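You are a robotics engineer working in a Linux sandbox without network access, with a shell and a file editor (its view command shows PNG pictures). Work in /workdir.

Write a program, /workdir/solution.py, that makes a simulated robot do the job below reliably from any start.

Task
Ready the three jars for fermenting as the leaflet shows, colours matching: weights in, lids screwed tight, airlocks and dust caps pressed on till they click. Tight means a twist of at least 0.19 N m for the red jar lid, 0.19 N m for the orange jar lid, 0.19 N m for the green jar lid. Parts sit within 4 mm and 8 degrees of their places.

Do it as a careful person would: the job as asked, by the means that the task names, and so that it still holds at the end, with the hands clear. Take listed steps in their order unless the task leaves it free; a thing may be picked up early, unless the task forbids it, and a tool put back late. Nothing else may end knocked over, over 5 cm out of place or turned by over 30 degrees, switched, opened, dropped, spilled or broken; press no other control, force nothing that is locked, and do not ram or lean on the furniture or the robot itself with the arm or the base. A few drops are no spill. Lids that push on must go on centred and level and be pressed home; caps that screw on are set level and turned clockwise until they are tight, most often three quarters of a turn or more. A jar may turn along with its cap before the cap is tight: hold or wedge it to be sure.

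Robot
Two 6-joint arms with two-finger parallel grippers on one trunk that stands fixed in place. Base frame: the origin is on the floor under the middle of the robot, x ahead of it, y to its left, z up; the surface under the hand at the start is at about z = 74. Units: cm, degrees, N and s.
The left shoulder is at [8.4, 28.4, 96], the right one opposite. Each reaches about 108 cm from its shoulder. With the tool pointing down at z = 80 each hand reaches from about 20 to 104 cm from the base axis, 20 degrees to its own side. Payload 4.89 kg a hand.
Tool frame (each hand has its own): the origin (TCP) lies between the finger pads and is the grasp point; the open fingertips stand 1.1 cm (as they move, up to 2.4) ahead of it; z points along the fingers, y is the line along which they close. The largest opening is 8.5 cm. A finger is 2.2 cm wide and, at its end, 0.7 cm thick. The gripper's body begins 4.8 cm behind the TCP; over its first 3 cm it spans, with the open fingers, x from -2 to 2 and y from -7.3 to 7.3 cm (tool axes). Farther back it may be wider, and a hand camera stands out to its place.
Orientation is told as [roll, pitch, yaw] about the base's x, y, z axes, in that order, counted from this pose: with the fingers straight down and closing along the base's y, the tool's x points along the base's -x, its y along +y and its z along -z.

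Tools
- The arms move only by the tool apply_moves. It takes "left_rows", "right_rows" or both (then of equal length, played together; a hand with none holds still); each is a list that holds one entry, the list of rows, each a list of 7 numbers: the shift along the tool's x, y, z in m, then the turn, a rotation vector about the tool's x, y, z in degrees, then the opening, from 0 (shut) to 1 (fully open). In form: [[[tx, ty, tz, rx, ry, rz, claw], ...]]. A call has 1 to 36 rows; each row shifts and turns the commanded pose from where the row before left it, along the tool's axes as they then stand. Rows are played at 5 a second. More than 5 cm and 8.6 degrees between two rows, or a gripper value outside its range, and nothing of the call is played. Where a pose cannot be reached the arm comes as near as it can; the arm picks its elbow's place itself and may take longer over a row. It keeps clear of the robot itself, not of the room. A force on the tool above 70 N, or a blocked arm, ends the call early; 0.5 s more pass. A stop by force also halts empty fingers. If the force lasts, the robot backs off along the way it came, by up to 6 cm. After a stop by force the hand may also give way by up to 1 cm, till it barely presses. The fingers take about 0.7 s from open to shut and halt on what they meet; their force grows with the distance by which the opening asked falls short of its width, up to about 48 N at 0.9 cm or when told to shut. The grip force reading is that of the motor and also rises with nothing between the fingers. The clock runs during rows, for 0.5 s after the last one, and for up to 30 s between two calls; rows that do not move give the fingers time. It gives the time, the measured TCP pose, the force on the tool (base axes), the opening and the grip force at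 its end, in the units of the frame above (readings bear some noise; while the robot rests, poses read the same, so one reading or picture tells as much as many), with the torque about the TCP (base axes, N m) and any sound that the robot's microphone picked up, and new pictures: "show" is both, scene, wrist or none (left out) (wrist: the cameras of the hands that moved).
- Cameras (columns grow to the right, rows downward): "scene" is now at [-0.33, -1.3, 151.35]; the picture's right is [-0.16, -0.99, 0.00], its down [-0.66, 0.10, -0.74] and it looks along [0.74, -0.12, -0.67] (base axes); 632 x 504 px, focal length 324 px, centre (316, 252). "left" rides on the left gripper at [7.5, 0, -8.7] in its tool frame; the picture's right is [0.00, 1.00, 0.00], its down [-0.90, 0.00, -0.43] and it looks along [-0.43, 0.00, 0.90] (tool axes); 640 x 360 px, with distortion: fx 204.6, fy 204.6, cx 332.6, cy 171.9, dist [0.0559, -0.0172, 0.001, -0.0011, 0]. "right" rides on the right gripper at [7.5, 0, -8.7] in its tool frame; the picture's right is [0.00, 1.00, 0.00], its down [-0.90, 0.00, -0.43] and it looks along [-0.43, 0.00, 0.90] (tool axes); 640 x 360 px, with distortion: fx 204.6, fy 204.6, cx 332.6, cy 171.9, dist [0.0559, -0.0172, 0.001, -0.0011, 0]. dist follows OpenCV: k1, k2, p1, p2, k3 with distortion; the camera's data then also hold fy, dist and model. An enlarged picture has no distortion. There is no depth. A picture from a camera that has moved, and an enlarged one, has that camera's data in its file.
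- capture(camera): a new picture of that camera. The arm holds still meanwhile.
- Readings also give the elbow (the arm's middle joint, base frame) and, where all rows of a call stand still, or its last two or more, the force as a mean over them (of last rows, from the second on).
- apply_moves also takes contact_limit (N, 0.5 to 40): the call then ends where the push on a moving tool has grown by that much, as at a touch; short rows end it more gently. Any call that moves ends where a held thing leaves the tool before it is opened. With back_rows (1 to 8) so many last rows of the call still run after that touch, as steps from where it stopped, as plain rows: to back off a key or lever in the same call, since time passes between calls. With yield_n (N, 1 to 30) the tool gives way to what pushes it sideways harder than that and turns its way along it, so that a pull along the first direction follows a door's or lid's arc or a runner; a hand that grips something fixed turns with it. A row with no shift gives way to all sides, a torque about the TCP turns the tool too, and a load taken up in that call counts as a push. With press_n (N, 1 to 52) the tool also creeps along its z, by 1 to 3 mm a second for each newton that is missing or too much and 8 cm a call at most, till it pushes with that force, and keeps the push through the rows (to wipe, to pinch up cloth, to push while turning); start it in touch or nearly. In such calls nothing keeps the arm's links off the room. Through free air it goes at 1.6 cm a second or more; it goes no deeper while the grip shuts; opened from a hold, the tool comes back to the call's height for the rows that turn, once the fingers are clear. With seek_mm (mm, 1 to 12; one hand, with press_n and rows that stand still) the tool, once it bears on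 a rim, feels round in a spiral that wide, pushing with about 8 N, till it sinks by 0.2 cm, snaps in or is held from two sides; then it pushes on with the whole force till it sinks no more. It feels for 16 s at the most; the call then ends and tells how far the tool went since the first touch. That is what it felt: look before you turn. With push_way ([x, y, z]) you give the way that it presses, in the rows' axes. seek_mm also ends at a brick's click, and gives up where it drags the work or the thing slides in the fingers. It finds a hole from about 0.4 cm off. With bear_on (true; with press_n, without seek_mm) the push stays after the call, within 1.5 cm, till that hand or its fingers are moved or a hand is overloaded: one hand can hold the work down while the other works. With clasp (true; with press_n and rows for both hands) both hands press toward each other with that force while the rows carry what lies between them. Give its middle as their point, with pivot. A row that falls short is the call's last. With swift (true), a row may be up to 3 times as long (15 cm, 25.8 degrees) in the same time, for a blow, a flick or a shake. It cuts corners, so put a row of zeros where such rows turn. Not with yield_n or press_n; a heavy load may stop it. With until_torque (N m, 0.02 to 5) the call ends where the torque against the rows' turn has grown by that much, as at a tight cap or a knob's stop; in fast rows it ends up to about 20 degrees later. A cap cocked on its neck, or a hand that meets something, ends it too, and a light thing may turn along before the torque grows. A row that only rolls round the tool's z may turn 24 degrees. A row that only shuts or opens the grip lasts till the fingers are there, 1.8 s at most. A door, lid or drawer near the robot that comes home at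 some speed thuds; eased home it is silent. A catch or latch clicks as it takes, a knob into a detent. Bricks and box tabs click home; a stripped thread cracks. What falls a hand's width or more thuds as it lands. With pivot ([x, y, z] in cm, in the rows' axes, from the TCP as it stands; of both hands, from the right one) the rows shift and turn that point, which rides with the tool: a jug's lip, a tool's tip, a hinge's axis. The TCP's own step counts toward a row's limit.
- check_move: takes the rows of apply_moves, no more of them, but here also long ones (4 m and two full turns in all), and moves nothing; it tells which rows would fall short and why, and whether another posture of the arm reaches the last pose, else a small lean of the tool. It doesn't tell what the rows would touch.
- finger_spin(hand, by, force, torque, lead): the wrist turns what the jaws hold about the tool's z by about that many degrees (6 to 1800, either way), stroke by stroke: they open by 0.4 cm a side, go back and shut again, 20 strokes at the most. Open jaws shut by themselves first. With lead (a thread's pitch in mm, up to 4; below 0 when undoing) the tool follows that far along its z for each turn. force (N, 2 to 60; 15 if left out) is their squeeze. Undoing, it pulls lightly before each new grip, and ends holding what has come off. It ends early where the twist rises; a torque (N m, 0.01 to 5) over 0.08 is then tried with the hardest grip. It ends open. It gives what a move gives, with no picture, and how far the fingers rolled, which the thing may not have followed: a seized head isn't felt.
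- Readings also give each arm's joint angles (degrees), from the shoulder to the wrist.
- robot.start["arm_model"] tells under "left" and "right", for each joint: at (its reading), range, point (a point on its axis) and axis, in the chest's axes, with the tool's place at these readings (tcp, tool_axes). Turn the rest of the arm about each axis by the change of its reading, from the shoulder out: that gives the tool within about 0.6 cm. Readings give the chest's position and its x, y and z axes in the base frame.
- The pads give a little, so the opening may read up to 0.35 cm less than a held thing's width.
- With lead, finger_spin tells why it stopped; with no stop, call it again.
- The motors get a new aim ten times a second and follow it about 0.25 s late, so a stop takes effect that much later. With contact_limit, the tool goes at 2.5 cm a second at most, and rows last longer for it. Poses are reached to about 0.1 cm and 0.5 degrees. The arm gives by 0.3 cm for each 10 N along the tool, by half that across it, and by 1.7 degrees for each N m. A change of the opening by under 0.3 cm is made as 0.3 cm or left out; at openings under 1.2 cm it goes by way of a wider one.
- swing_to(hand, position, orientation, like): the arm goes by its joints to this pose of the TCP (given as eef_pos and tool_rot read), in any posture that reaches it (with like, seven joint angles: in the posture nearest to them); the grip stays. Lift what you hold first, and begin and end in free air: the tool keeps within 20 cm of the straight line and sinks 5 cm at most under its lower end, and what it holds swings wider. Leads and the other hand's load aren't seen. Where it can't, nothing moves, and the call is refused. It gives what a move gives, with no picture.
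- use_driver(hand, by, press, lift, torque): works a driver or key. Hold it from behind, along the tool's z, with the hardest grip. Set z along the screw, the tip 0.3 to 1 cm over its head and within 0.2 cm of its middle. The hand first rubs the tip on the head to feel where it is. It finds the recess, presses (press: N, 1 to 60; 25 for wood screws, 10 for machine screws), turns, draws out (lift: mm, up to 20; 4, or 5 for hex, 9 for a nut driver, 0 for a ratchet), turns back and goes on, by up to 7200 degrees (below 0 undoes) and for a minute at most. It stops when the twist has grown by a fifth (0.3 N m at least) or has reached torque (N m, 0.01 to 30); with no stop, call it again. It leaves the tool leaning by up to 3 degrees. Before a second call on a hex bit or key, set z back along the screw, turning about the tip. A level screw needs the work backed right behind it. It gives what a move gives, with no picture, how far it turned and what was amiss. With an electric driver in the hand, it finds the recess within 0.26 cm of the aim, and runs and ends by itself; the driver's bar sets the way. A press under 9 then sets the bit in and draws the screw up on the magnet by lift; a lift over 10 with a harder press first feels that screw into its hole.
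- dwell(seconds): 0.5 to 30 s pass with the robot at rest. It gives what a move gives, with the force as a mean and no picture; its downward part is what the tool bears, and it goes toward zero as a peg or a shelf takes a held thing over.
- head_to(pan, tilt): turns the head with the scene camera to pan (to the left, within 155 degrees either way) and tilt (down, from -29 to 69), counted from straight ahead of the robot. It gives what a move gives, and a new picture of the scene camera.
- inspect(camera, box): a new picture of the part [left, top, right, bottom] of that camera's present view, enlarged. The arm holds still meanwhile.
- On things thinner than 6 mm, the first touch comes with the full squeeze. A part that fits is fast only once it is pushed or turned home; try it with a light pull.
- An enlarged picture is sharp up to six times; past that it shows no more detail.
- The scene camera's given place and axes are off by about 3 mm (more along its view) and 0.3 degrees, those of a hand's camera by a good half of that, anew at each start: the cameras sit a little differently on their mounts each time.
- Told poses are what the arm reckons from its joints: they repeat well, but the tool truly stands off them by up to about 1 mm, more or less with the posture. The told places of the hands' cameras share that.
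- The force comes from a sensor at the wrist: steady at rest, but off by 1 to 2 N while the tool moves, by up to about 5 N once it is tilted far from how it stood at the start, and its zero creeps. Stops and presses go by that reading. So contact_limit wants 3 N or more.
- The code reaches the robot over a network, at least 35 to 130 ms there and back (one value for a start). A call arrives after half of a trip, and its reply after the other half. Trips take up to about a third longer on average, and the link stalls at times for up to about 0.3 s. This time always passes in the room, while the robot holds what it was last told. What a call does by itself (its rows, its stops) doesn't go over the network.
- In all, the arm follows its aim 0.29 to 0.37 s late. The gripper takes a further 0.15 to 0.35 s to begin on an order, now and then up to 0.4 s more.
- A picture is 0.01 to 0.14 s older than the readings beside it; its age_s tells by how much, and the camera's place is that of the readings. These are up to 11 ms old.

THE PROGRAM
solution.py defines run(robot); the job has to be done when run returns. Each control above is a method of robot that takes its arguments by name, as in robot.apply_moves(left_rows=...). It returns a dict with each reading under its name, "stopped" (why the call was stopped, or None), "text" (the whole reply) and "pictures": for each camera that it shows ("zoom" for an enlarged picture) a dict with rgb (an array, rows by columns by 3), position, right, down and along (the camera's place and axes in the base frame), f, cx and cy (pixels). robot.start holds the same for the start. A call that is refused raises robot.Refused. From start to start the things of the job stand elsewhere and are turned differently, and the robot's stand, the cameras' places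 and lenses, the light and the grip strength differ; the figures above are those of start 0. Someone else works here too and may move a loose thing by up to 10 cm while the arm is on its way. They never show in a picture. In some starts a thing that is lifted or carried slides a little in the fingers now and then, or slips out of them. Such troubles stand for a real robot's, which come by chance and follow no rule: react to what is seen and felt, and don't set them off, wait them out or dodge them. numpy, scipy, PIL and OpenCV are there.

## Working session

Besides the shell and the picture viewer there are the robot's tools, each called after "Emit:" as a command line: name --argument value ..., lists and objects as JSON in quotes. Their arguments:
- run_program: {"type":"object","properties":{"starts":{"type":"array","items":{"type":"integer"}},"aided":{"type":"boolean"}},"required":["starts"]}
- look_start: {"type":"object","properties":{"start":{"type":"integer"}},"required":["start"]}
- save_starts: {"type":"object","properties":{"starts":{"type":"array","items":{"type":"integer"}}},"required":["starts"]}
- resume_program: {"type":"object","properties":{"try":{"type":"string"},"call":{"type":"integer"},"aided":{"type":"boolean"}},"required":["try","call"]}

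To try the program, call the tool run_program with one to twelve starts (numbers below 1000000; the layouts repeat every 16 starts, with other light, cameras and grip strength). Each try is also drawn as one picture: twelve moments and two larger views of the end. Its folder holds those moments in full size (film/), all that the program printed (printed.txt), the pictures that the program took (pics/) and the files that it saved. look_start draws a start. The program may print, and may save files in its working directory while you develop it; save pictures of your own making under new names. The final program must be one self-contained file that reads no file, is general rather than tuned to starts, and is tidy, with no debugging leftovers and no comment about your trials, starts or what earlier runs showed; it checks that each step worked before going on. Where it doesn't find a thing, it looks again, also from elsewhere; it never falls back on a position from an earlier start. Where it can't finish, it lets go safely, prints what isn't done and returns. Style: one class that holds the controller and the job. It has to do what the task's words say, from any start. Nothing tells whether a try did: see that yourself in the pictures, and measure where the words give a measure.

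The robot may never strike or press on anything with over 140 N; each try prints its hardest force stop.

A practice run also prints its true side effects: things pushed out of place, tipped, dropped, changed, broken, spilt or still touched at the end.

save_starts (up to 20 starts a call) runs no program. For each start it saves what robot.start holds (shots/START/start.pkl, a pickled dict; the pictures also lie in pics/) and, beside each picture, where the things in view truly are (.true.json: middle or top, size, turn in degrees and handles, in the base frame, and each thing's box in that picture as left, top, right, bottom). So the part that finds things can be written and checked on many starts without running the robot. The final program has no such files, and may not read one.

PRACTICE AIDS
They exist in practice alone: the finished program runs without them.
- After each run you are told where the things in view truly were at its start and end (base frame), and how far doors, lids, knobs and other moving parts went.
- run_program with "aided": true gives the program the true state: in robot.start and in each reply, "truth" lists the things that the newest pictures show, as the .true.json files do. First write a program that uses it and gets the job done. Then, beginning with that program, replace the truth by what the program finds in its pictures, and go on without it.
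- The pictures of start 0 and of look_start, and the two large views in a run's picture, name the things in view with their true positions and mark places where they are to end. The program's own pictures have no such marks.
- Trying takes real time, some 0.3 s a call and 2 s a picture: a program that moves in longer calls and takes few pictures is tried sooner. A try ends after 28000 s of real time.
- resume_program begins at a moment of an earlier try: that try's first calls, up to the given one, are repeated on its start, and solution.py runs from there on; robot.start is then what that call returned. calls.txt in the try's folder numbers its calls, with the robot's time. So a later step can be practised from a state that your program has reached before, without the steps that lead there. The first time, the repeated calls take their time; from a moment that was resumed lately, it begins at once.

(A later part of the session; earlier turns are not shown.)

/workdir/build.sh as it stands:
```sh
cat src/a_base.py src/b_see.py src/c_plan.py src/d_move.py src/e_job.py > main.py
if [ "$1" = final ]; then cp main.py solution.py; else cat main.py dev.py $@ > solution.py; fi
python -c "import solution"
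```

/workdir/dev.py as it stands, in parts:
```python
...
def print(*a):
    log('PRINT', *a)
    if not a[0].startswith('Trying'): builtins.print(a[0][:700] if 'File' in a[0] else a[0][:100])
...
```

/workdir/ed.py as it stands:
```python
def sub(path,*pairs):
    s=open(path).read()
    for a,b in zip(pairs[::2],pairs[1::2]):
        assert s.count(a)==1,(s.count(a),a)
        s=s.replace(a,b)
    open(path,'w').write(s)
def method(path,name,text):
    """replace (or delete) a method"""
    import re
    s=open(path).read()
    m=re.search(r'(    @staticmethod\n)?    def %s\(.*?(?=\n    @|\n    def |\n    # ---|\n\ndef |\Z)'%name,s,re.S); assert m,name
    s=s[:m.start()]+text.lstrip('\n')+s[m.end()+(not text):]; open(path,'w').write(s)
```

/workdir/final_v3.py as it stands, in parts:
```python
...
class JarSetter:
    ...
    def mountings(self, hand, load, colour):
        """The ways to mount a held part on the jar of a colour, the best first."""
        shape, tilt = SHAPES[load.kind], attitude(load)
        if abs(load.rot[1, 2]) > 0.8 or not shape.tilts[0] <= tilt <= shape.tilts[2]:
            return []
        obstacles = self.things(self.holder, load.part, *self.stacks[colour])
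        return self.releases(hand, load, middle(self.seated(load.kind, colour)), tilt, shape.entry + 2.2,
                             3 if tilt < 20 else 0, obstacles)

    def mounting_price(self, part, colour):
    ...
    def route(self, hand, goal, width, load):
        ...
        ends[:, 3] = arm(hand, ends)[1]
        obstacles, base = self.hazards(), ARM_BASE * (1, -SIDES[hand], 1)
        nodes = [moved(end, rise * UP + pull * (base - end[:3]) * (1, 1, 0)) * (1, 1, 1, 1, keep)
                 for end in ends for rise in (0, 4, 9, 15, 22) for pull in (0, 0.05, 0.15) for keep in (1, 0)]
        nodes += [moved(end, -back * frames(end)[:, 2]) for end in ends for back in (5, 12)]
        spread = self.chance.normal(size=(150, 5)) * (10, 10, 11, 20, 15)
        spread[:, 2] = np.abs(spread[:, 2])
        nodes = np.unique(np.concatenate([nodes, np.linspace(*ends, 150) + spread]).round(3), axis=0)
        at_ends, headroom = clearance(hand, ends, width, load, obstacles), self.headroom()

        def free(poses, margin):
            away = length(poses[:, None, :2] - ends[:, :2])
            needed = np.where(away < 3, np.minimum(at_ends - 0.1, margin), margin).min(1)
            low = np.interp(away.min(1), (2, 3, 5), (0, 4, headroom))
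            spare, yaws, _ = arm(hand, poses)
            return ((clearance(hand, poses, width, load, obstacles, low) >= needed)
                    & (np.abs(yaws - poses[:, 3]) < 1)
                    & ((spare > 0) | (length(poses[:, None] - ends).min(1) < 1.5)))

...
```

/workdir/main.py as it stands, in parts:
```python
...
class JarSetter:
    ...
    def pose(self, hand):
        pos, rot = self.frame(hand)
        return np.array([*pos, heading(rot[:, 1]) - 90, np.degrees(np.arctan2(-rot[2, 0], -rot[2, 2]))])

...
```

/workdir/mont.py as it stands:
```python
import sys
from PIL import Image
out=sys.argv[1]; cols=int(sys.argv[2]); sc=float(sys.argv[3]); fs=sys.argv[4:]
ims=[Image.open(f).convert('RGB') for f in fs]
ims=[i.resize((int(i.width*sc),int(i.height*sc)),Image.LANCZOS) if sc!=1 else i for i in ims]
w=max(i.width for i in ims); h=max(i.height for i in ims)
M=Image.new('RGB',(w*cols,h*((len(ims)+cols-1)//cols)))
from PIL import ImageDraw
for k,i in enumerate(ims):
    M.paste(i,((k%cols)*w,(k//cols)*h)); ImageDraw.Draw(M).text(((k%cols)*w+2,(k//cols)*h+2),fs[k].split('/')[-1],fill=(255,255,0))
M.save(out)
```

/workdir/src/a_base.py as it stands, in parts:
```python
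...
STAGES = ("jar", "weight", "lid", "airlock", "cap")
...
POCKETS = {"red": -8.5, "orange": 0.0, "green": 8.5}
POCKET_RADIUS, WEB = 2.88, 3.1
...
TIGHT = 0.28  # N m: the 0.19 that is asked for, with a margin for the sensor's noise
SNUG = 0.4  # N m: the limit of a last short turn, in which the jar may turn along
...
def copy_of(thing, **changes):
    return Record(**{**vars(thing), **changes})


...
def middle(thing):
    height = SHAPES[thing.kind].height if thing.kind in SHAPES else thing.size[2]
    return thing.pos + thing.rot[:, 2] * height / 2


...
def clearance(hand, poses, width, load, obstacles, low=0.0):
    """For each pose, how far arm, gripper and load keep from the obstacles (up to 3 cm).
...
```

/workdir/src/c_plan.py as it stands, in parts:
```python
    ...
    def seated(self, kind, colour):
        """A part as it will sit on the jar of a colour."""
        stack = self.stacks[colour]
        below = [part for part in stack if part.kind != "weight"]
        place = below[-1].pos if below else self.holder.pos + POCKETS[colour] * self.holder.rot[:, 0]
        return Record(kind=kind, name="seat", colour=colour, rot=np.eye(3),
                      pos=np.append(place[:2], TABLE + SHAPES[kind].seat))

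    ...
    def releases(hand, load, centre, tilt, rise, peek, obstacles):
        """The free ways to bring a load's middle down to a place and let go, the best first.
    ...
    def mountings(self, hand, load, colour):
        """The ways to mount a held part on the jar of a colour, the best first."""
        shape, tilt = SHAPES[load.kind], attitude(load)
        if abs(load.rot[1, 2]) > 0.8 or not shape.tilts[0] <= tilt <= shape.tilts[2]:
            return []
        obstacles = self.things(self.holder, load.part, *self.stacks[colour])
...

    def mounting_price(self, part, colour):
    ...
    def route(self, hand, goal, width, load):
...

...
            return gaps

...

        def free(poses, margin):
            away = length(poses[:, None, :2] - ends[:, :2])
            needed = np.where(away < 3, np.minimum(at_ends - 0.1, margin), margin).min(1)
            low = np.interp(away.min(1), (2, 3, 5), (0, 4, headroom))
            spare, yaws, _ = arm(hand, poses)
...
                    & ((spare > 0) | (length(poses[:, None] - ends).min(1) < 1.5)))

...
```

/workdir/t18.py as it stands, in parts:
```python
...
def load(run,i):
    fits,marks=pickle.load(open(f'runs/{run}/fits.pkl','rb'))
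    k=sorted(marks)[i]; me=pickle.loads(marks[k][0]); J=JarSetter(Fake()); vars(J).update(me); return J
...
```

```bash
cd /workdir && cp final_v3.py solution.py && cat > p1.py <<'E'
from ed import *
sub('src/a_base.py', '''POCKET_RADIUS, WEB = 2.88, 3.1
''', '''POCKET_RADIUS, WEB = 2.88, 3.1
JAR_SLIDE = 2.2  # extra room kept under a carried jar, which may slide down to its rim in the fingers
''')
sub('src/c_plan.py', '''        return self.releases(hand, load, middle(self.seated(load.kind, colour)), tilt, shape.entry + 2.2,
                             3 if tilt < 20 else 0, obstacles)
''', '''        rise, peek = shape.entry + 2.2 + JAR_SLIDE * (load.kind == "jar"), 3 if tilt < 20 else 0
        return self.releases(hand, load, middle(self.seated(load.kind, colour)), tilt, rise, peek, obstacles)
''')
sub('src/c_plan.py', '''        at_ends, headroom = clearance(hand, ends, width, load, obstacles), self.headroom()

''', '''
        def room(poses, low=0.0):
            gaps = clearance(hand, poses, width, load, obstacles, low)
            if load and load.kind == "jar":
                slid = copy_of(load, pos=load.pos - JAR_SLIDE * load.rot[:, 2])
                gaps = np.minimum(gaps, clearance(hand, poses, width, slid, obstacles, -JAR_SLIDE))
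            return gaps

        at_ends, headroom = room(ends), self.headroom()

''')
sub('src/c_plan.py', '''            return ((clearance(hand, poses, width, load, obstacles, low) >= needed)
                    & (np.abs(yaws - poses[:, 3]) < 1)
''', '''            return ((room(poses, low) >= needed) & (np.abs(yaws - poses[:, 3]) < 1)
''')
E
PYTHONPATH=. python p1.py && awk 'length>110' src/*.py; ./build.sh && (python sim.py -b 0 1 2 3 4 5 6 7 > o1.txt 2>&1 & python sim.py -b 8 9 10 11 12 13 14 15 > o2.txt 2>&1; wait); cut -c1-60 o1.txt o2.txt; grep -n "def \|route" sim.py | cut -c1-150; grep -h "left the tool" runs/*/log.txt | cut -c1-200 | head -20
```

```text
0 OK cpu8 sim498 ops17 
1 OK cpu14 sim529 ops19 
2 OK cpu13 sim536 ops18 
3 OK cpu8 sim426 ops16 
4 OK cpu8 sim449 ops16 
5 OK cpu9 sim494 ops18 
6 OK cpu16 sim559 ops20 
7 OK cpu12 sim493 ops16 
8 OK cpu15 sim578 ops20 
9 OK cpu8 sim439 ops16 
10 OK cpu13 sim568 ops19 
11 OK cpu12 sim481 ops16 
12 OK cpu11 sim542 ops19 
13 OK cpu12 sim493 ops17 
14 OK cpu9 sim471 ops18 
15 OK cpu20 sim550 ops18 
10:    def __init__(s):
12:    def read(s):
16:    def apply_moves(s,**k):
23:def layout(n):
37:    def setup(s,n):
55:    def get_bearings(s): pass
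56:    def recover(s):
58:    def look_over(s,p):
60:    def look(s,*a): return Record(eye=np.array([0,0,150.]))
61:    def watch(s,*a): return s.look()
62:    def showing(s,*a): return np.zeros(1)
63:    def refind(s,*a): return True
64:    def find_seat(s,*a): return True
65:    def check_load(s,*a): return False
66:    def fit(s,v,t,*a): return t,1
67:    def share_of(s,*a): return 1
68:    def screw_down(s,h,l): l.fast=True
69:    def glide(s,*a,**k): return super().glide(*a,**k) or sys._getframe(1).f_code.co_name in('fasten','put_aside')
70:    def press_home(s,h,f): s.clicked=f[-1]>40
71:    def take(s,p,g):
73:    def put_aside(s,c):
75:    def holder_carry(s,g):
  #111 t186.4 glide l n5 [93.5  33.51 87.81  0.05 30.1 ] F [0.2, -1.0, 0.8] M [0.09, 0.07, 0.03] w 4.42 0.1  stopped in row 5 (left hand): the held thing left the tool; the commanded pose is now the 
  #244 t516.4 glide r n3 [88.27 -8.67 97.26  0.02 10.  ] F [1.0, -1.1, -0.6] M [0.13, 0.11, 0.03] w 2.23 0.0  stopped in row 3 (right hand): the held thing left the tool; the commanded pose is now the
  #295 t613.3 press l n3 [ 71.81 -10.38  94.35  -0.3   -0.1 ] F [-0.3, 1.0, 1.4] M [0.0, -0.09, 0.0] w 1.97 0.1 {'press_n': 3} stopped in row 3 (left hand): the held thing left the tool; the commanded
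  #113 t227.3 glide r n4 [72.48 20.   82.14 -0.1   0.2 ] F [0.1, -0.6, 0.2] M [0.08, 0.01, -0.02] w 0.0 32.8  stopped in row 4 (right hand): the held thing left the tool; the commanded pose is now the
  #230 t442.1 press r n3 [ 86.96 -19.37  94.33  -0.     0.1 ] F [0.4, -0.5, 0.6] M [0.04, 0.03, 0.02] w 2.32 0.0 {'press_n': 3} stopped in row 3 (right hand): the held thing left the tool; the command
  #197 t397.8 travel r n28 [  95.15  -37.89   85.55 -105.61   -4.8 ] F [-0.2, 0.3, 0.0] M [-0.05, -0.02, -0.02] w 0.0 28.4  stopped in row 7 (right hand): the held thing left the tool; the commanded p
  #303 t581.6 press r n3 [ 86.62 -16.22  94.34  -0.1    0.4 ] F [0.0, -0.7, -0.2] M [0.09, -0.02, 0.0] w 2.24 0.1 {'press_n': 3} stopped in row 3 (right hand): the held thing left the tool; the comman
  #293 t584.3 press r n3 [ 88.66 -14.27  94.35   0.1    0.3 ] F [-0.3, 0.1, -0.2] M [0.04, -0.03, -0.01] w 2.27 0.2 {'press_n': 3} stopped in row 3 (right hand): the held thing left the tool; the comm
  #265 t523.2 glide r n3 [ 84.06 -32.38  96.16  -0.1    0.2 ] F [-0.2, -0.7, -0.3] M [0.08, -0.01, -0.02] w 2.36 0.1  stopped in row 2 (right hand): the held thing left the tool; the commanded pose is
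  #284 t577.6 glide r n3 [85.27 -3.18 96.67 -0.2   9.8 ] F [-0.5, -1.3, -0.6] M [0.21, -0.08, -0.01] w 2.33 0.0  stopped in row 3 (right hand): the held thing left the tool; the commanded pose is now 
  #282 t575.5 glide r n3 [86.   -3.81 96.91  0.33 10.2 ] F [-0.4, 0.1, -1.2] M [-0.04, -0.07, -0.03] w 2.24 0.0  stopped in row 3 (right hand): the held thing left the tool; the commanded pose is now 
  #281 t569.8 press l n3 [85.39  3.96 94.49 -0.18  9.9 ] F [0.5, 0.0, 1.3] M [-0.04, 0.09, -0.03] w 2.28 0.1 {'press_n': 3} stopped in row 3 (left hand): the held thing left the tool; the commanded po
  #301 t603.2 glide r n3 [86.84 -6.67 96.68 -0.25 10.1 ] F [1.4, 0.6, 0.3] M [-0.07, 0.18, -0.01] w 2.08 0.1  stopped in row 3 (right hand): the held thing left the tool; the commanded pose is now the
  #285 t533.1 press r n3 [ 89.18 -31.97  94.43   0.     0.3 ] F [-0.6, 0.4, 2.5] M [-0.02, -0.02, -0.04] w 2.24 0.2 {'press_n': 3} stopped in row 3 (right hand): the held thing left the tool; the comm
  #296 t630.1 glide l n3 [85.86  4.89 96.92 -0.17 10.  ] F [-0.3, -0.1, 0.5] M [0.01, -0.01, -0.01] w 2.24 0.1  stopped in row 3 (left hand): the held thing left the tool; the commanded pose is now th
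  #250 t503.8 glide r n3 [88.31 -8.75 96.83  0.08 10.1 ] F [0.5, -0.4, 0.1] M [0.08, 0.07, -0.03] w 2.38 0.0  stopped in row 3 (right hand): the held thing left the tool; the commanded pose is now the
  #229 t458.2 press r n3 [ 86.95 -19.41  94.37  -0.1   -0.  ] F [0.2, 0.1, 0.3] M [0.01, 0.02, 0.0] w 2.27 0.8 {'press_n': 3} stopped in row 3 (right hand): the held thing left the tool; the commanded
  #288 t571.1 glide r n3 [85.91 -4.34 96.9   0.18  9.7 ] F [-0.2, -0.5, -0.2] M [0.08, -0.02, 0.0] w 2.28 0.0  stopped in row 3 (right hand): the held thing left the tool; the commanded pose is now th
  #252 t498.4 press r n3 [ 86.8  -24.54  94.34   0.    -0.  ] F [0.2, 1.1, 4.6] M [-0.05, 0.04, -0.02] w 2.28 0.0 {'press_n': 3} stopped in row 3 (right hand): the held thing left the tool; the comman
  #303 t590.7 press r n3 [ 86.57 -16.5   94.35  -0.2    0.4 ] F [-0.4, -0.3, 3.2] M [-0.01, 0.03, 0.02] w 2.24 0.0 {'press_n': 3} stopped in row 3 (right hand): the held thing left the tool; the comma
```

Emit:
run_program --starts '[194,113]' --aided true

```text
start 194: the program ran to its end; ended at 744 s after 365 calls; force stops 0; side effects: none; picture: runs/045_start194/film.png
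truly, at the start (base frame, cm): jar holder middle [86.0, -11.0, 75.4], turned -88.0 degrees; radish jar middle [90.5, 37.1, 79.2], turned -107.0 degrees; pickling weight middle [95.7, 9.6, 75.1], turned 44.0 degrees; carrot jar middle [93.0, 20.3, 79.2], turned -133.0 degrees; pickling weight middle [69.1, 13.1, 75.1], turned -27.0 degrees; bean jar middle [83.6, 21.4, 79.2], turned 116.0 degrees; pickling weight middle [71.3, 24.0, 75.1], turned 47.0 degrees; red jar lid middle [67.5, -45.0, 74.9], turned 40.0 degrees; red airlock middle [95.4, -7.1, 75.6], turned -121.0 degrees; red dust cap middle [65.6, -14.2, 74.7], turned 175.0 degrees; orange jar lid middle [80.8, -32.0, 74.9], turned -115.0 degrees; orange airlock middle [71.8, -36.0, 75.6], turned -179.0 degrees; orange dust cap middle [73.2, -11.3, 74.7], turned -173.0 degrees; green jar lid middle [86.4, -54.8, 74.9], turned -68.0 degrees; green airlock middle [99.9, -45.3, 75.6], turned 156.0 degrees; green dust cap middle [76.2, 4.0, 74.7], turned 131.0 degrees
truly, at the end (base frame, cm): jar holder middle [86.3, -10.9, 75.4], turned -88.0 degrees; radish jar middle [86.1, -2.3, 80.0], turned -124.0 degrees; pickling weight middle [86.1, -2.2, 83.5], turned -112.0 degrees; carrot jar middle [86.4, -10.7, 80.0], turned 130.0 degrees; pickling weight middle [86.6, -19.4, 83.5], turned -75.0 degrees; bean jar middle [86.6, -19.2, 80.0], turned 39.0 degrees; pickling weight middle [86.4, -10.7, 83.5], turned -6.0 degrees; red jar lid middle [86.1, -2.3, 85.0], turned 37.0 degrees; red airlock middle [86.1, -2.3, 88.5], turned 172.0 degrees; red dust cap middle [86.1, -2.3, 91.7], turned 176.0 degrees; orange jar lid middle [86.4, -10.7, 85.0], turned 178.0 degrees; orange airlock middle [86.4, -10.7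, 88.5], turned 173.0 degrees; orange dust cap middle [86.4, -10.7, 91.7], turned 126.0 degrees; green jar lid middle [86.6, -19.2, 85.0], turned 79.0 degrees; green airlock middle [86.6, -19.2, 88.5], turned -166.0 degrees; green dust cap middle [86.6, -19.2, 91.7], turned 131.0 degrees
real 804s cpu 26s mishaps 0 slips 0 {'red': 'jwlac', 'orange': 'jwlac', 'green': 'jwlac'}

start 113: the program ran to its end; ended at 699 s after 370 calls; force stops 0; side effects: none; picture: runs/045_start113/film.png
truly, at the start (base frame, cm): jar holder middle [86.8, -10.7, 75.4], turned -92.0 degrees; radish jar middle [74.9, 28.3, 79.2], turned -21.0 degrees; pickling weight middle [80.8, 11.6, 75.1], turned 167.0 degrees; carrot jar middle [84.2, 41.2, 79.2], turned 0.0 degrees; pickling weight middle [98.1, -1.8, 75.1], turned 79.0 degrees; bean jar middle [75.5, -9.7, 79.2], turned -163.0 degrees; pickling weight middle [98.2, 6.0, 75.1], turned -2.0 degrees; red jar lid middle [98.5, -39.7, 74.9], turned -157.0 degrees; red airlock middle [73.8, -33.0, 75.6], turned -70.0 degrees; red dust cap middle [71.6, -1.2, 74.7], turned -143.0 degrees; orange jar lid middle [99.2, -11.6, 74.9], turned -67.0 degrees; orange airlock middle [82.3, -54.2, 75.6], turned -179.0 degrees; orange dust cap middle [82.8, -37.1, 74.7], turned 63.0 degrees; green jar lid middle [68.2, -21.5, 74.9], turned -41.0 degrees; green airlock middle [75.5, -56.8, 75.6], turned -73.0 degrees; green dust cap middle [78.4, 1.4, 74.7], turned -169.0 degrees
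truly, at the end (base frame, cm): jar holder middle [86.2, -12.2, 75.4], turned -92.0 degrees; radish jar middle [86.7, -3.5, 80.0], turned -30.0 degrees; pickling weight middle [86.1, -20.5, 83.5], turned 142.0 degrees; carrot jar middle [86.3, -12.1, 80.0], turned -102.0 degrees; pickling weight middle [86.7, -3.6, 83.5], turned -8.0 degrees; bean jar middle [86.0, -20.5, 80.0], turned 171.0 degrees; pickling weight middle [86.3, -12.0, 83.5], turned 1.0 degrees; red jar lid middle [86.7, -3.5, 85.0], turned 155.0 degrees; red airlock middle [86.7, -3.5, 88.5], turned 180.0 degrees; red dust cap middle [86.7, -3.5, 91.7], turned -143.0 degrees; orange jar lid middle [86.3, -12.1, 85.0], turned -168.0 degrees; orange airlock middle [86.3, -12.1, 88.5], turned -180.0 degrees; orange dust cap middle [86.3, -12.1, 91.7], turned -1.0 degrees; green jar lid middle [86.0, -20.5, 85.0], turned 159.0 degrees; green airlock middle [86.0, -20.5, 88.5], turned -180.0 degrees; green dust cap middle [86.0, -20.5, 91.7], turned 177.0 degrees
real 776s cpu 28s mishaps 0 slips 0 {'red': 'jwlac', 'orange': 'jwlac', 'green': 'jwlac'}
```

```bash
cd /workdir; cat e17.py; tail -25 dev.py | cut -c1-220
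```

```text
class Exp(Dev):
    todo = True; blind = False
    def grip(s, hand, o):
        if getattr(s, 'arm_', False) and o == 0: s.arm_ = False; s.rise(hand, 2.6); super().grip(hand, 0); s.state[hand + '_width'] = 5.48; return
        super().grip(hand, o)
    def take(s, p, g):
        if p.kind == 'jar' and s.todo and g.pose[4] == 0:
            s.todo = False; s.arm_ = True; super().take(p, g); s.load.pos = s.load.pos + 2.6 * s.load.rot[:, 2]
            s.blind = int(s.holder.pos[1] * 100) % 2 == 0; builtins.print('forced slide, blind', s.blind)
        else: s.blind = False; super().take(p, g)
    def check_load(s, v): return False if s.blind else super().check_load(v)
Dev = Exp
        log(f"TAKE {p.name} {middle(p)} {g.hand} {g.pose} open {g.opening:.1f} cost {g.cost:.1f} direct {g.direct}"); return super().take(p, g)
    def advance(s, kind):
        s.marks[s.robot.n] = s.snapshot(), pickle.dumps({k: v for k, v in vars(s.scene).items() if k not in ('rgb', 'tints', 'shades')}); log('ADVANCE', kind, 'call', s.robot.n); return super().advance(kind)
    def mount(s, c):
        log('MOUNT', s.load.name, c); return super().mount(c)
    def put_aside(s, *a):
        log('ASIDE', s.load.name); return super().put_aside(*a)
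    def label_votes(s, v):
        r = super().label_votes(v); log('votes', r); return r
    def get_bearings(s):
        super().get_bearings(); log('cam', s.camera_error, 'missing', [p.name for p in s.missing()])
RESUME = None
def run(robot):
    J = Dev(Proxy(robot)); t = time.time()
    try:
        if RESUME:
            me, scene, start = pickle.loads(RESUME); me = pickle.loads(me); me['state'].update({k: v for k, v in robot.start.items()})
            vars(J).update(me); J.scene = Record(**pickle.loads(scene)); J.get_bearings = lambda: None
            J.robot.start = dict(pictures={c: dict(f=204.6, cx=332.6, cy=171.9, rgb=np.zeros((504, 632, 3) if c == 'scene' else (360, 640, 3), np.uint8)) for c in ('scene', 'left', 'right')})
            J.snapshot = lambda: b''
        J.run()
    except Exception: print(traceback.format_exc()[-900:])
    finally:
        builtins.print(f"real {time.time() - t:.0f}s cpu {time.process_time():.0f}s mishaps {sum(l.startswith('PRINT') for l in _log)} slips {sum('slipped' in l for l in _log)}", {c: ''.join(p.kind[0] + ('' if p.fast els
        open('log.txt', 'w').write('\n'.join(_log) + '\n'); pickle.dump((J.fits, J.marks), open('fits.pkl', 'wb'))
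```

```bash
cd /workdir && cat > e20.py <<'E'
STAGES_ALL = STAGES
class Exp(Dev):
    done = set()
    def grip(s, hand, o):
        if getattr(s, 'arm_', False) and o == 0:
            s.arm_ = False; s.rise(hand, 3.3); super().grip(hand, 0); s.state[hand + '_width'] = 5.48; return
        super().grip(hand, o)
    def rise(s, hand, h):
        if getattr(s, 'less', False) and h > 5: s.less = False; h -= 3.3
        super().rise(hand, h)
    def take(s, p, g):
        if p.kind == 'jar' and p.name not in s.done and g.direct:
            s.done.add(p.name); s.arm_ = s.less = True; super().take(p, g); s.load.pos = s.load.pos + 3.3 * s.load.rot[:, 2]
            builtins.print('forced slide', p.name, 'tilt', g.pose[4])
        else: super().take(p, g)
    def advance(s, kind):
        if kind != 'jar': raise LookupError('test over')
        return super().advance(kind)
    def undone(s, *k): return super().undone(*k)[:1]
Dev = Exp
E
./build.sh e20.py
```

```text
(no output)
```

Emit:
run_program --starts '[194,195,189,192]' --aided true

```text
start 194: the program ran to its end; ended at 292 s after 167 calls; force stops 0; side effects: none; picture: runs/046_start194/film.png
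truly, at the start (base frame, cm): jar holder middle [86.0, -11.0, 75.4], turned -88.0 degrees; radish jar middle [90.5, 37.1, 79.2], turned -107.0 degrees; pickling weight middle [95.7, 9.6, 75.1], turned 44.0 degrees; carrot jar middle [93.0, 20.3, 79.2], turned -133.0 degrees; pickling weight middle [69.1, 13.1, 75.1], turned -27.0 degrees; bean jar middle [83.6, 21.4, 79.2], turned 116.0 degrees; pickling weight middle [71.3, 24.0, 75.1], turned 47.0 degrees; red jar lid middle [67.5, -45.0, 74.9], turned 40.0 degrees; red airlock middle [95.4, -7.1, 75.6], turned -121.0 degrees; red dust cap middle [65.6, -14.2, 74.7], turned 175.0 degrees; orange jar lid middle [80.8, -32.0, 74.9], turned -115.0 degrees; orange airlock middle [71.8, -36.0, 75.6], turned -179.0 degrees; orange dust cap middle [73.2, -11.3, 74.7], turned -173.0 degrees; green jar lid middle [86.4, -54.8, 74.9], turned -68.0 degrees; green airlock middle [99.9, -45.3, 75.6], turned 156.0 degrees; green dust cap middle [76.2, 4.0, 74.7], turned 131.0 degrees
truly, at the end (base frame, cm): jar holder middle [86.0, -11.0, 75.4], turned -88.0 degrees; radish jar middle [71.3, -1.9, 76.8], turned -92.0 degrees; pickling weight middle [94.0, 8.8, 75.1], turned -15.0 degrees; carrot jar middle [97.3, 11.3, 76.7], turned -139.0 degrees; pickling weight middle [69.1, 13.1, 75.1], turned -27.0 degrees; bean jar middle [86.3, -19.3, 80.0], turned 82.0 degrees; pickling weight middle [71.3, 24.0, 75.1], turned 47.0 degrees; red jar lid middle [67.5, -45.0, 74.9], turned 40.0 degrees; red airlock middle [84.8, 10.2, 75.6], turned 105.0 degrees; red dust cap middle [65.6, -14.2, 74.7], turned 175.0 degrees; orange jar lid middle [80.8, -32.0, 74.9], turned -115.0 degrees; orange airlock middle [71.8, -36.0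, 75.6], turned -179.0 degrees; orange dust cap middle [73.2, -11.3, 74.7], turned -173.0 degrees; green jar lid middle [86.4, -54.8, 74.9], turned -68.0 degrees; green airlock middle [99.9, -45.3, 75.6], turned 156.0 degrees; green dust cap middle [76.2, 4.0, 74.7], turned 131.0 degrees
forced slide red jar tilt 15.0
forced slide orange jar tilt -15.0
forced slide green jar tilt 30.0
Giving up: the red jar is no longer where it was. Not done: red jar.
real 308s cpu 23s mishaps 13 slips 1 {'red': '', 'orange': '', 'green': 'j'}

start 195: the program ran to its end; ended at 146 s after 83 calls; force stops 0; side effects: none; picture: runs/046_start195/film.png
truly, at the start (base frame, cm): jar holder middle [86.7, -19.6, 75.4], turned -85.0 degrees; radish jar middle [105.6, 12.5, 79.2], turned 159.0 degrees; pickling weight middle [65.1, -23.8, 75.1], turned 93.0 degrees; carrot jar middle [89.8, 22.4, 79.2], turned -71.0 degrees; pickling weight middle [63.8, -10.2, 75.1], turned -179.0 degrees; bean jar middle [74.2, -20.7, 79.2], turned -44.0 degrees; pickling weight middle [82.5, 7.7, 75.1], turned -165.0 degrees; red jar lid middle [82.0, -55.8, 74.9], turned -15.0 degrees; red airlock middle [73.2, -64.8, 75.6], turned -25.0 degrees; red dust cap middle [75.5, 11.4, 74.7], turned -94.0 degrees; orange jar lid middle [95.6, -68.3, 74.9], turned -22.0 degrees; orange airlock middle [80.6, -30.6, 75.6], turned -121.0 degrees; orange dust cap middle [78.1, -36.7, 74.7], turned -1.0 degrees; green jar lid middle [98.1, -40.4, 74.9], turned -171.0 degrees; green airlock middle [97.5, -27.8, 75.6], turned -78.0 degrees; green dust cap middle [65.8, -36.7, 74.7], turned 157.0 degrees
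truly, at the end (base frame, cm): jar holder middle [86.7, -19.6, 75.4], turned -85.0 degrees; radish jar middle [85.8, -11.1, 80.0], turned 130.0 degrees; pickling weight middle [65.1, -23.8, 75.1], turned 93.0 degrees; carrot jar middle [86.7, -19.7, 80.0], turned -117.0 degrees; pickling weight middle [63.8, -10.2, 75.1], turned -179.0 degrees; bean jar middle [87.5, -28.1, 80.0], turned -43.0 degrees; pickling weight middle [82.5, 7.7, 75.1], turned -165.0 degrees; red jar lid middle [82.0, -55.8, 74.9], turned -15.0 degrees; red airlock middle [73.2, -64.8, 75.6], turned -25.0 degrees; red dust cap middle [75.5, 11.4, 74.7], turned -94.0 degrees; orange jar lid middle [95.6, -68.3, 74.9], turned -22.0 degrees; orange airlock middle [80.6, -30.6, 75.6], turned -121.0 degrees; orange dust cap middle [78.1, -36.7, 74.7], turned -1.0 degrees; green jar lid middle [98.1, -40.4, 74.9], turned -171.0 degrees; green airlock middle [72.2, -48.4, 75.6], turned -90.0 degrees; green dust cap middle [65.8, -36.7, 74.7], turned 157.0 degrees
forced slide green jar tilt 0.0
forced slide orange jar tilt 30.0
forced slide red jar tilt 45.0
Giving up: test over. Not done: red lid.
real 157s cpu 10s mishaps 1 slips 0 {'red': 'j', 'orange': 'j', 'green': 'j'}

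start 189: the program ran to its end; ended at 365 s after 209 calls; force stops 0; side effects: none; picture: runs/046_start189/film.png
truly, at the start (base frame, cm): jar holder middle [87.0, -15.0, 75.4], turned -90.0 degrees; radish jar middle [94.8, 16.1, 79.2], turned 21.0 degrees; pickling weight middle [71.7, -2.9, 75.1], turned -136.0 degrees; carrot jar middle [72.3, 20.4, 79.2], turned -8.0 degrees; pickling weight middle [82.3, 5.8, 75.1], turned -87.0 degrees; bean jar middle [85.9, 14.6, 79.2], turned -124.0 degrees; pickling weight middle [74.0, 32.2, 75.1], turned 16.0 degrees; red jar lid middle [90.3, -57.1, 74.9], turned -5.0 degrees; red airlock middle [105.8, -53.9, 75.6], turned 169.0 degrees; red dust cap middle [67.7, -32.2, 74.7], turned 180.0 degrees; orange jar lid middle [75.7, -30.6, 74.9], turned 119.0 degrees; orange airlock middle [70.3, -41.0, 75.6], turned 84.0 degrees; orange dust cap middle [77.1, -16.3, 74.7], turned 75.0 degrees; green jar lid middle [82.3, -45.3, 74.9], turned -27.0 degrees; green airlock middle [96.4, -18.1, 75.6], turned -44.0 degrees; green dust cap middle [68.7, -10.9, 74.7], turned 159.0 degrees
truly, at the end (base frame, cm): jar holder middle [87.7, -14.7, 75.4], turned -88.0 degrees; radish jar middle [87.4, -6.2, 80.0], turned -68.0 degrees; pickling weight middle [71.7, -2.9, 75.1], turned -136.0 degrees; carrot jar middle [87.8, -14.7, 80.0], turned -7.0 degrees; pickling weight middle [82.3, 5.8, 75.1], turned -87.0 degrees; bean jar middle [87.9, -23.4, 80.0], turned 165.0 degrees; pickling weight middle [74.0, 32.2, 75.1], turned 16.0 degrees; red jar lid middle [90.3, -57.1, 74.9], turned -5.0 degrees; red airlock middle [105.8, -53.9, 75.6], turned 169.0 degrees; red dust cap middle [67.7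, -32.2, 74.7], turned 180.0 degrees; orange jar lid middle [75.7, -30.6, 74.9], turned 119.0 degrees; orange airlock middle [70.3, -41.0, 75.6], turned 84.0 degrees; orange dust cap middle [77.1, -16.3, 74.7], turned 75.0 degrees; green jar lid middle [82.3, -45.3, 74.9], turned -27.0 degrees; green airlock middle [87.5, -34.7, 75.6], turned 90.0 degrees; green dust cap middle [68.7, -10.9, 74.7], turned 159.0 degrees
forced slide orange jar tilt 15.0
forced slide red jar tilt -15.0
forced slide green jar tilt 30.0
Giving up: test over. Not done: red lid.
real 454s cpu 16s mishaps 3 slips 0 {'red': 'j', 'orange': 'j', 'green': 'j'}

start 192: the program ran to its end; ended at 212 s after 116 calls; force stops 0; side effects: none; picture: runs/046_start192/film.png
truly, at the start (base frame, cm): jar holder middle [80.0, -9.7, 75.4], turned 6.0 degrees; radish jar middle [105.0, 14.6, 79.2], turned -58.0 degrees; pickling weight middle [70.2, 7.5, 75.1], turned -159.0 degrees; carrot jar middle [83.2, 24.8, 79.2], turned -118.0 degrees; pickling weight middle [91.8, 12.2, 75.1], turned -121.0 degrees; bean jar middle [68.3, 18.0, 79.2], turned 80.0 degrees; pickling weight middle [69.8, 31.4, 75.1], turned -76.0 degrees; red jar lid middle [71.0, -54.6, 74.9], turned 180.0 degrees; red airlock middle [74.7, -23.5, 75.6], turned 126.0 degrees; red dust cap middle [101.2, 6.1, 74.7], turned -79.0 degrees; orange jar lid middle [74.5, -42.5, 74.9], turned -17.0 degrees; orange airlock middle [89.3, -59.1, 75.6], turned -64.0 degrees; orange dust cap middle [86.6, 1.4, 74.7], turned 50.0 degrees; green jar lid middle [67.6, -33.1, 74.9], turned 126.0 degrees; green airlock middle [93.0, -22.0, 75.6], turned -109.0 degrees; green dust cap middle [76.9, -31.8, 74.7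], turned -9.0 degrees
truly, at the end (base frame, cm): jar holder middle [80.0, -9.7, 75.4], turned 6.0 degrees; radish jar middle [71.5, -10.7, 80.0], turned 166.0 degrees; pickling weight middle [70.2, 7.5, 75.1], turned -159.0 degrees; carrot jar middle [80.1, -9.8, 80.0], turned -118.0 degrees; pickling weight middle [91.8, 12.2, 75.1], turned -121.0 degrees; bean jar middle [88.5, -8.8, 80.0], turned 80.0 degrees; pickling weight middle [69.8, 31.4, 75.1], turned -76.0 degrees; red jar lid middle [71.0, -54.6, 74.9], turned 180.0 degrees; red airlock middle [74.7, -23.5, 75.6], turned 126.0 degrees; red dust cap middle [101.2, 6.1, 74.7], turned -79.0 degrees; orange jar lid middle [74.5, -42.5, 74.9], turned -17.0 degrees; orange airlock middle [89.3, -59.1, 75.6], turned -64.0 degrees; orange dust cap middle [86.6, 1.4, 74.7], turned 50.0 degrees; green jar lid middle [67.6, -33.1, 74.9], turned 126.0 degrees; green airlock middle [93.0, -22.0, 75.6], turned -109.0 degrees; green dust cap middle [76.9, -31.8, 74.7], turned -9.0 degrees
forced slide orange jar tilt 0.0
forced slide green jar tilt 15.0
forced slide red jar tilt 30.0
Giving up: test over. Not done: red lid.
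real 230s cpu 13s mishaps 2 slips 0 {'red': 'j', 'orange': 'j', 'green': 'j'}
```

```bash
cd /workdir; for n in 194 189; do echo == $n; grep -nE "^(PRINT|TAKE|ASIDE|MOUNT)" runs/046_start$n/log.txt | cut -c1-130 | head -24; done; grep -h ^PRINT runs/046_start19[25]/log.txt
```

```text
== 194
10:TAKE red airlock [95.58 -7.15 75.6 ] right [94.82 -8.41 76.82 58.88 15.  ] open 5.0 cost 17.5 direct False
20:ASIDE red airlock
30:TAKE red jar [90.77 37.26 79.25] left [90.53 37.26 82.39 -0.   15.  ] open 8.3 cost 5.5 direct True
43:MOUNT red jar red
72:PRINT Trying again: the seat of the red jar isn't to be seen clearly.
73:ASIDE red jar
91:TAKE red jar [72.55 -2.42 79.25] right [72.55 -2.42 82.42 -0.    0.  ] open 8.3 cost 3.9 direct True
96:PRINT Trying again: the red jar is no longer where it was.
99:TAKE red jar [71.08 -1.91 79.25] right [71.08 -1.91 82.42  0.    0.  ] open 8.3 cost 3.9 direct True
104:PRINT Trying again: the red jar is no longer where it was.
107:TAKE orange jar [93.27 20.41 79.25] left [ 93.07  20.53  82.39 150.   -15.  ] open 8.3 cost 7.4 direct True
119:MOUNT orange jar orange
122:PRINT Trying again: the orange jar slipped out of the fingers.
134:TAKE green jar [83.75 21.53 79.25] right [83.35 21.3  82.3  30.   30.  ] open 8.3 cost 7.9 direct True
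146:MOUNT green jar green
167:TAKE red jar [71.06 -1.92 79.25] right [71.06 -1.92 82.42  0.    0.  ] open 8.3 cost 3.9 direct True
172:PRINT Trying again: the red jar is no longer where it was.
175:TAKE red jar [71.08 -1.92 79.25] right [71.08 -1.92 82.42  0.    0.  ] open 8.3 cost 3.9 direct True
180:PRINT Trying again: the red jar is no longer where it was.
183:TAKE red jar [71.1  -1.9  79.25] right [71.1  -1.9  82.42 -0.    0.  ] open 8.3 cost 3.9 direct True
188:PRINT Trying again: the red jar is no longer where it was.
191:TAKE red jar [71.07 -1.9  79.25] right [71.07 -1.9  82.42  0.    0.  ] open 8.3 cost 3.9 direct True
196:PRINT Trying again: the red jar is no longer where it was.
199:TAKE red jar [71.1  -1.89 79.25] right [71.1  -1.89 82.42  0.    0.  ] open 8.3 cost 3.9 direct True
== 189
10:TAKE green airlock [ 96.51 -18.18  75.6 ] right [ 97.11 -18.75  76.82 -43.36  15.  ] open 6.0 cost 16.1 direct False
20:ASIDE green airlock
30:TAKE orange jar [72.63 20.47 79.25] right [72.39 20.47 82.39  0.   15.  ] open 8.3 cost 5.4 direct True
41:MOUNT orange jar orange
62:TAKE red jar [95.35 16.17 79.25] left [  95.14   16.06   82.39 -150.    -15.  ] open 8.3 cost 7.5 direct True
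74:MOUNT red jar red
95:TAKE green jar [86.34 14.62 79.25] right [85.89 14.5  82.3  15.   30.  ] open 8.3 cost 8.1 direct True
108:MOUNT green jar green
229:PRINT Trying again: the green jar doesn't go into its seat.
230:ASIDE green jar
242:PRINT Trying again: the green jar didn't land on the bare table.
243:ASIDE green jar
267:TAKE green jar [72.47 12.51 79.25] right [72.47 12.51 82.42  0.    0.  ] open 8.3 cost 3.6 direct True
280:MOUNT green jar green
291:PRINT Giving up: test over. Not done: red lid.
PRINT Trying again: the seat of the red jar isn't to be seen clearly.
PRINT Giving up: test over. Not done: red lid.
PRINT Giving up: test over. Not done: red lid.
```

```bash
cd /workdir && P=runs/046_start194/pics; ls $P | grep zoom.png | head -32 | cut -c1-3 | tr '\n' ' '; sed -n 38,96p runs/046_start194/log.txt | cut -c1-135 | grep -v "^ *#.*inspect" | head -48; python mont.py m1.png 4 0.5 $(ls $P/*zoom.png | sed -n 12,23p)
```

```text
001 003 007 008 009 012 015 018 024 033 037 046 050 053 057 061 072 073 074 077 078 080 081 082 085 086 088 089 090 093 096 106   fit12 z10 refind red jar q1.06 d[0.02 0.   0.02] err [0.02 0.05 0.07] tilt 0.0/0 
  #30 t57.5 glide l n3 [90.23 37.17 85.63  0.2  14.8 ] F [-0.8, -0.2, -0.5] M [0.05, -0.12, 0.0] w 8.51 0.0  
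  #31 t59.7 grip l n4 [90.23 37.14 85.64  0.1  14.8 ] F [-0.6, -0.6, -0.9] M [0.06, -0.09, 0.01] w 4.88 42.2  
  #32 t60.8 glide l n2 [90.21 37.19 87.76  0.1  14.8 ] F [-0.2, -0.1, -3.2] M [0.03, -0.02, 0.02] w 4.88 41.2  
  #33 t62.5 glide l n5 [90.22 37.19 87.77  0.1  14.8 ] F [-0.3, -0.3, -3.2] M [0.06, -0.03, 0.01] w 4.88 41.5  
MOUNT red jar red
  #34 t69.4 travel l n26 [88.54 -2.49 89.45  0.08 14.9 ] F [-0.2, 0.3, -1.9] M [-0.04, 0.03, 0.0] w 4.85 40.5  
  #35 t71.1 travel l n5 [88.56 -2.48 89.45  0.08 14.9 ] F [-0.3, 0.3, -2.1] M [-0.03, 0.02, 0.0] w 4.85 40.6  
  fit13 z11 check_load red jar q0.45 d[0.07 0.01 0.01] err [-0.08  0.05  3.77] tilt 0.3/2 prior err [-0.15  0.04  3.76] tilt 0.3/2
  fit14 z11 check_load red jar q0.59 d[0.16 0.   0.49] err [0.02 0.04 4.25] tilt 1.2/2 prior err [-0.15  0.04  3.76] tilt 0.3/2
  fit15 z11 check_load red jar q0.62 d[0.21 0.   0.44] err [0.06 0.04 4.2 ] tilt 3.2/2 prior err [-0.15  0.04  3.76] tilt 0.3/2
  fit16 z11 check_load red jar q0.66 d[ 0.16 -0.   -0.05] err [0.01 0.04 2.51] tilt 1.7/2 prior err [-0.14  0.04  2.56] tilt 0.3/2
  fit17 z11 check_load red jar q0.81 d[-0.28  0.02 -0.09] err [-0.43  0.05  4.87] tilt 16.0/2 prior err [-0.15  0.03  4.96] tilt 0.3/2
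  fit18 z11 check_load red jar q0.61 d[ 0.17 -0.   -0.12] err [0.03 0.05 1.44] tilt 0.9/2 prior err [-0.14  0.05  1.56] tilt 0.3/2
  fit19 z11 check_load red jar q0.90 d[ 0.1   0.02 -0.49] err [-0.04  0.07  0.07] tilt 2.3/2 prior err [-0.14  0.05  0.56] tilt 0.3/2
  fit20 z11 find_seat holder q0.95 d[-0.02  0.11 -0.04] err [ 0.05  0.12 -0.04] tilt 0.0/0 
  #37 t73.5 travel l n6 [85.26 -2.45 88.48 -0.1  30.8 ] F [1.1, -0.7, 0.2] M [0.11, 0.28, 0.04] w 4.85 40.7  
  #38 t75.2 travel l n5 [85.25 -2.45 88.48 -0.1  30.8 ] F [1.1, -0.5, 0.8] M [0.09, 0.28, 0.04] w 4.85 40.8  
  fit21 z12 check_load red jar q0.72 d[-0.03  0.    0.31] err [-1.73  0.07  4.89] tilt 0.2/18 prior err [-1.7   0.07  4.57] tilt 0.2/18
  fit22 z12 check_load red jar q0.67 d[-0.04  0.    0.33] err [-1.74  0.07  4.9 ] tilt 0.5/18 prior err [-1.7   0.07  4.57] tilt 0.2/18
  fit23 z12 check_load red jar q0.94 d[ 0.34 -0.01 -1.62] err [-1.35  0.06  2.95] tilt 8.6/18 prior err [-1.7   0.07  4.57] tilt 0.2/18
  fit24 z12 find_seat holder q0.93 d[ 0.01 -0.03 -0.03] err [ 0.06  0.1  -0.03] tilt 0.0/0 
  #40 t77.2 travel l n5 [84.41 -2.42 89.71  0.2  39.4 ] F [-0.3, -1.2, -1.5] M [0.16, 0.23, 0.13] w 4.85 40.2  
  #41 t79.0 travel l n5 [84.42 -2.4  89.7   0.2  39.4 ] F [0.0, -1.1, -1.7] M [0.15, 0.25, 0.12] w 4.85 40.3  
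  fit25 z13 check_load red jar q0.36 d[-0.04 -0.02 -0.06] err [-1.81  0.01  2.69] tilt 0.0/26 prior err [-1.77  0.02  2.75] tilt 0.0/26
  fit26 z13 check_load red jar q0.55 d[-0.3  -0.03 -0.49] err [-2.06 -0.    2.26] tilt 4.1/26 prior err [-1.77  0.02  2.75] tilt 0.0/26
  fit27 z13 check_load red jar q0.90 d[ 1.12 -0.   -1.89] err [-0.65  0.02  0.86] tilt 7.7/26 prior err [-1.77  0.02  2.75] tilt 0.0/26
  fit28 z13 find_seat holder q0.98 d[-0.   -0.   -0.02] err [ 0.05  0.09 -0.02] tilt 0.0/0 
  #43 t81.0 travel l n5 [82.61 -2.43 91.27  0.05 46.9 ] F [-0.2, -0.9, -1.7] M [0.12, 0.28, 0.1] w 4.85 41.0  
  #44 t82.7 travel l n5 [82.61 -2.43 91.28  0.05 46.9 ] F [-0.5, -1.2, -2.0] M [0.14, 0.21, 0.15] w 4.85 40.3  
  fit29 z14 check_load red jar q0.45 d[ 0.01  0.   -0.07] err [-0.79  0.08  0.65] tilt 0.3/34 prior err [-0.79  0.07  0.72] tilt 0.3/34
  fit30 z14 check_load red jar q0.62 d[ 0.18  0.02 -0.6 ] err [-0.62  0.09  0.11] tilt 2.7/34 prior err [-0.79  0.07  0.72] tilt 0.3/34
  fit31 z14 check_load red jar q0.73 d[-0.96 -0.03 -1.75] err [-1.75  0.05 -1.04] tilt 7.3/34 prior err [-0.79  0.07  0.72] tilt 0.3/34
  fit32 z14 find_seat holder q0.98 d[-0.01  0.02 -0.03] err [ 0.04  0.11 -0.03] tilt 0.0/0 
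PRINT Trying again: the seat of the red jar isn't to be seen clearly.
ASIDE red jar
  #46 t87.5 travel l n17 [69.4  -2.41 89.52 -0.02 54.2 ] F [-0.7, -0.8, -0.5] M [0.1, 0.4, 0.12] w 4.85 40.8  
  #47 t89.2 travel l n5 [69.44 -2.4  89.48 -0.1  54.4 ] F [-0.4, -0.6, -0.6] M [0.07, 0.43, 0.1] w 4.85 41.1  
  fit33 z15 check_load red jar q0.44 d[ 0.02 -0.02  0.12] err [-1.56 -0.03 -1.06] tilt 0.2/41 prior err [-1.58 -0.01 -1.19] tilt 0.2/41
  fit34 z15 check_load red jar q0.45 d[0.28 0.02 0.14] err [-1.3   0.01 -1.05] tilt 0.6/41 prior err [-1.58 -0.01 -1.19] tilt 0.2/41
  fit35 z15 check_load red jar q0.52 d[ 0.11 -0.01 -0.66] err [-1.47 -0.02 -1.85] tilt 2.5/41 prior err [-1.58 -0.01 -1.19] tilt 0.2/41
  fit36 z15 check_load red jar q0.50 d[ 0.09 -0.01  0.55] err [-1.49 -0.02 -1.84] tilt 2.4/41 prior err [-1.57 -0.01 -2.39] tilt 0.2/41
  fit37 z15 check_load red jar q0.34 d[-0.05 -0.01  0.06] err [-1.63 -0.02  0.08] tilt 1.5/41 prior err [-1.58 -0.01  0.01] tilt 0.2/41
  fit38 z15 check_load red jar q0.33 d[-0.25  0.03  0.44] err [-1.82  0.01 -2.95] tilt 2.4/41 prior err [-1.57 -0.01 -3.39] tilt 0.2/41
  fit39 z15 check_load red jar q0.25 d[ 0.22 -0.   -0.32] err [-1.35 -0.02 -4.71] tilt 0.1/41 prior err [-1.57 -0.01 -4.39] tilt 0.2/41
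  #49 t91.8 glide l n7 [69.39 -2.47 86.32 -0.1  54.4 ] F [-1.2, -1.4, -1.3] M [0.13, 0.28, 0.21] w 4.85 40.4 {'contact_limit': 4} 
  #50 t93.5 glide l n5 [69.35 -2.48 86.32 -0.1  54.4 ] F [-1.1, -1.4, -1.4] M [0.13, 0.27, 0.19] w 4.85 40.2  
  #51 t97.8 glide l n22 [69.49 -2.42 84.64 -0.1  54.3 ] F [-0.5, -1.7, -0.4] M [0.15, 0.19, 0.2] w 4.85 41.0 {'contact_limit': 3} stopp
```

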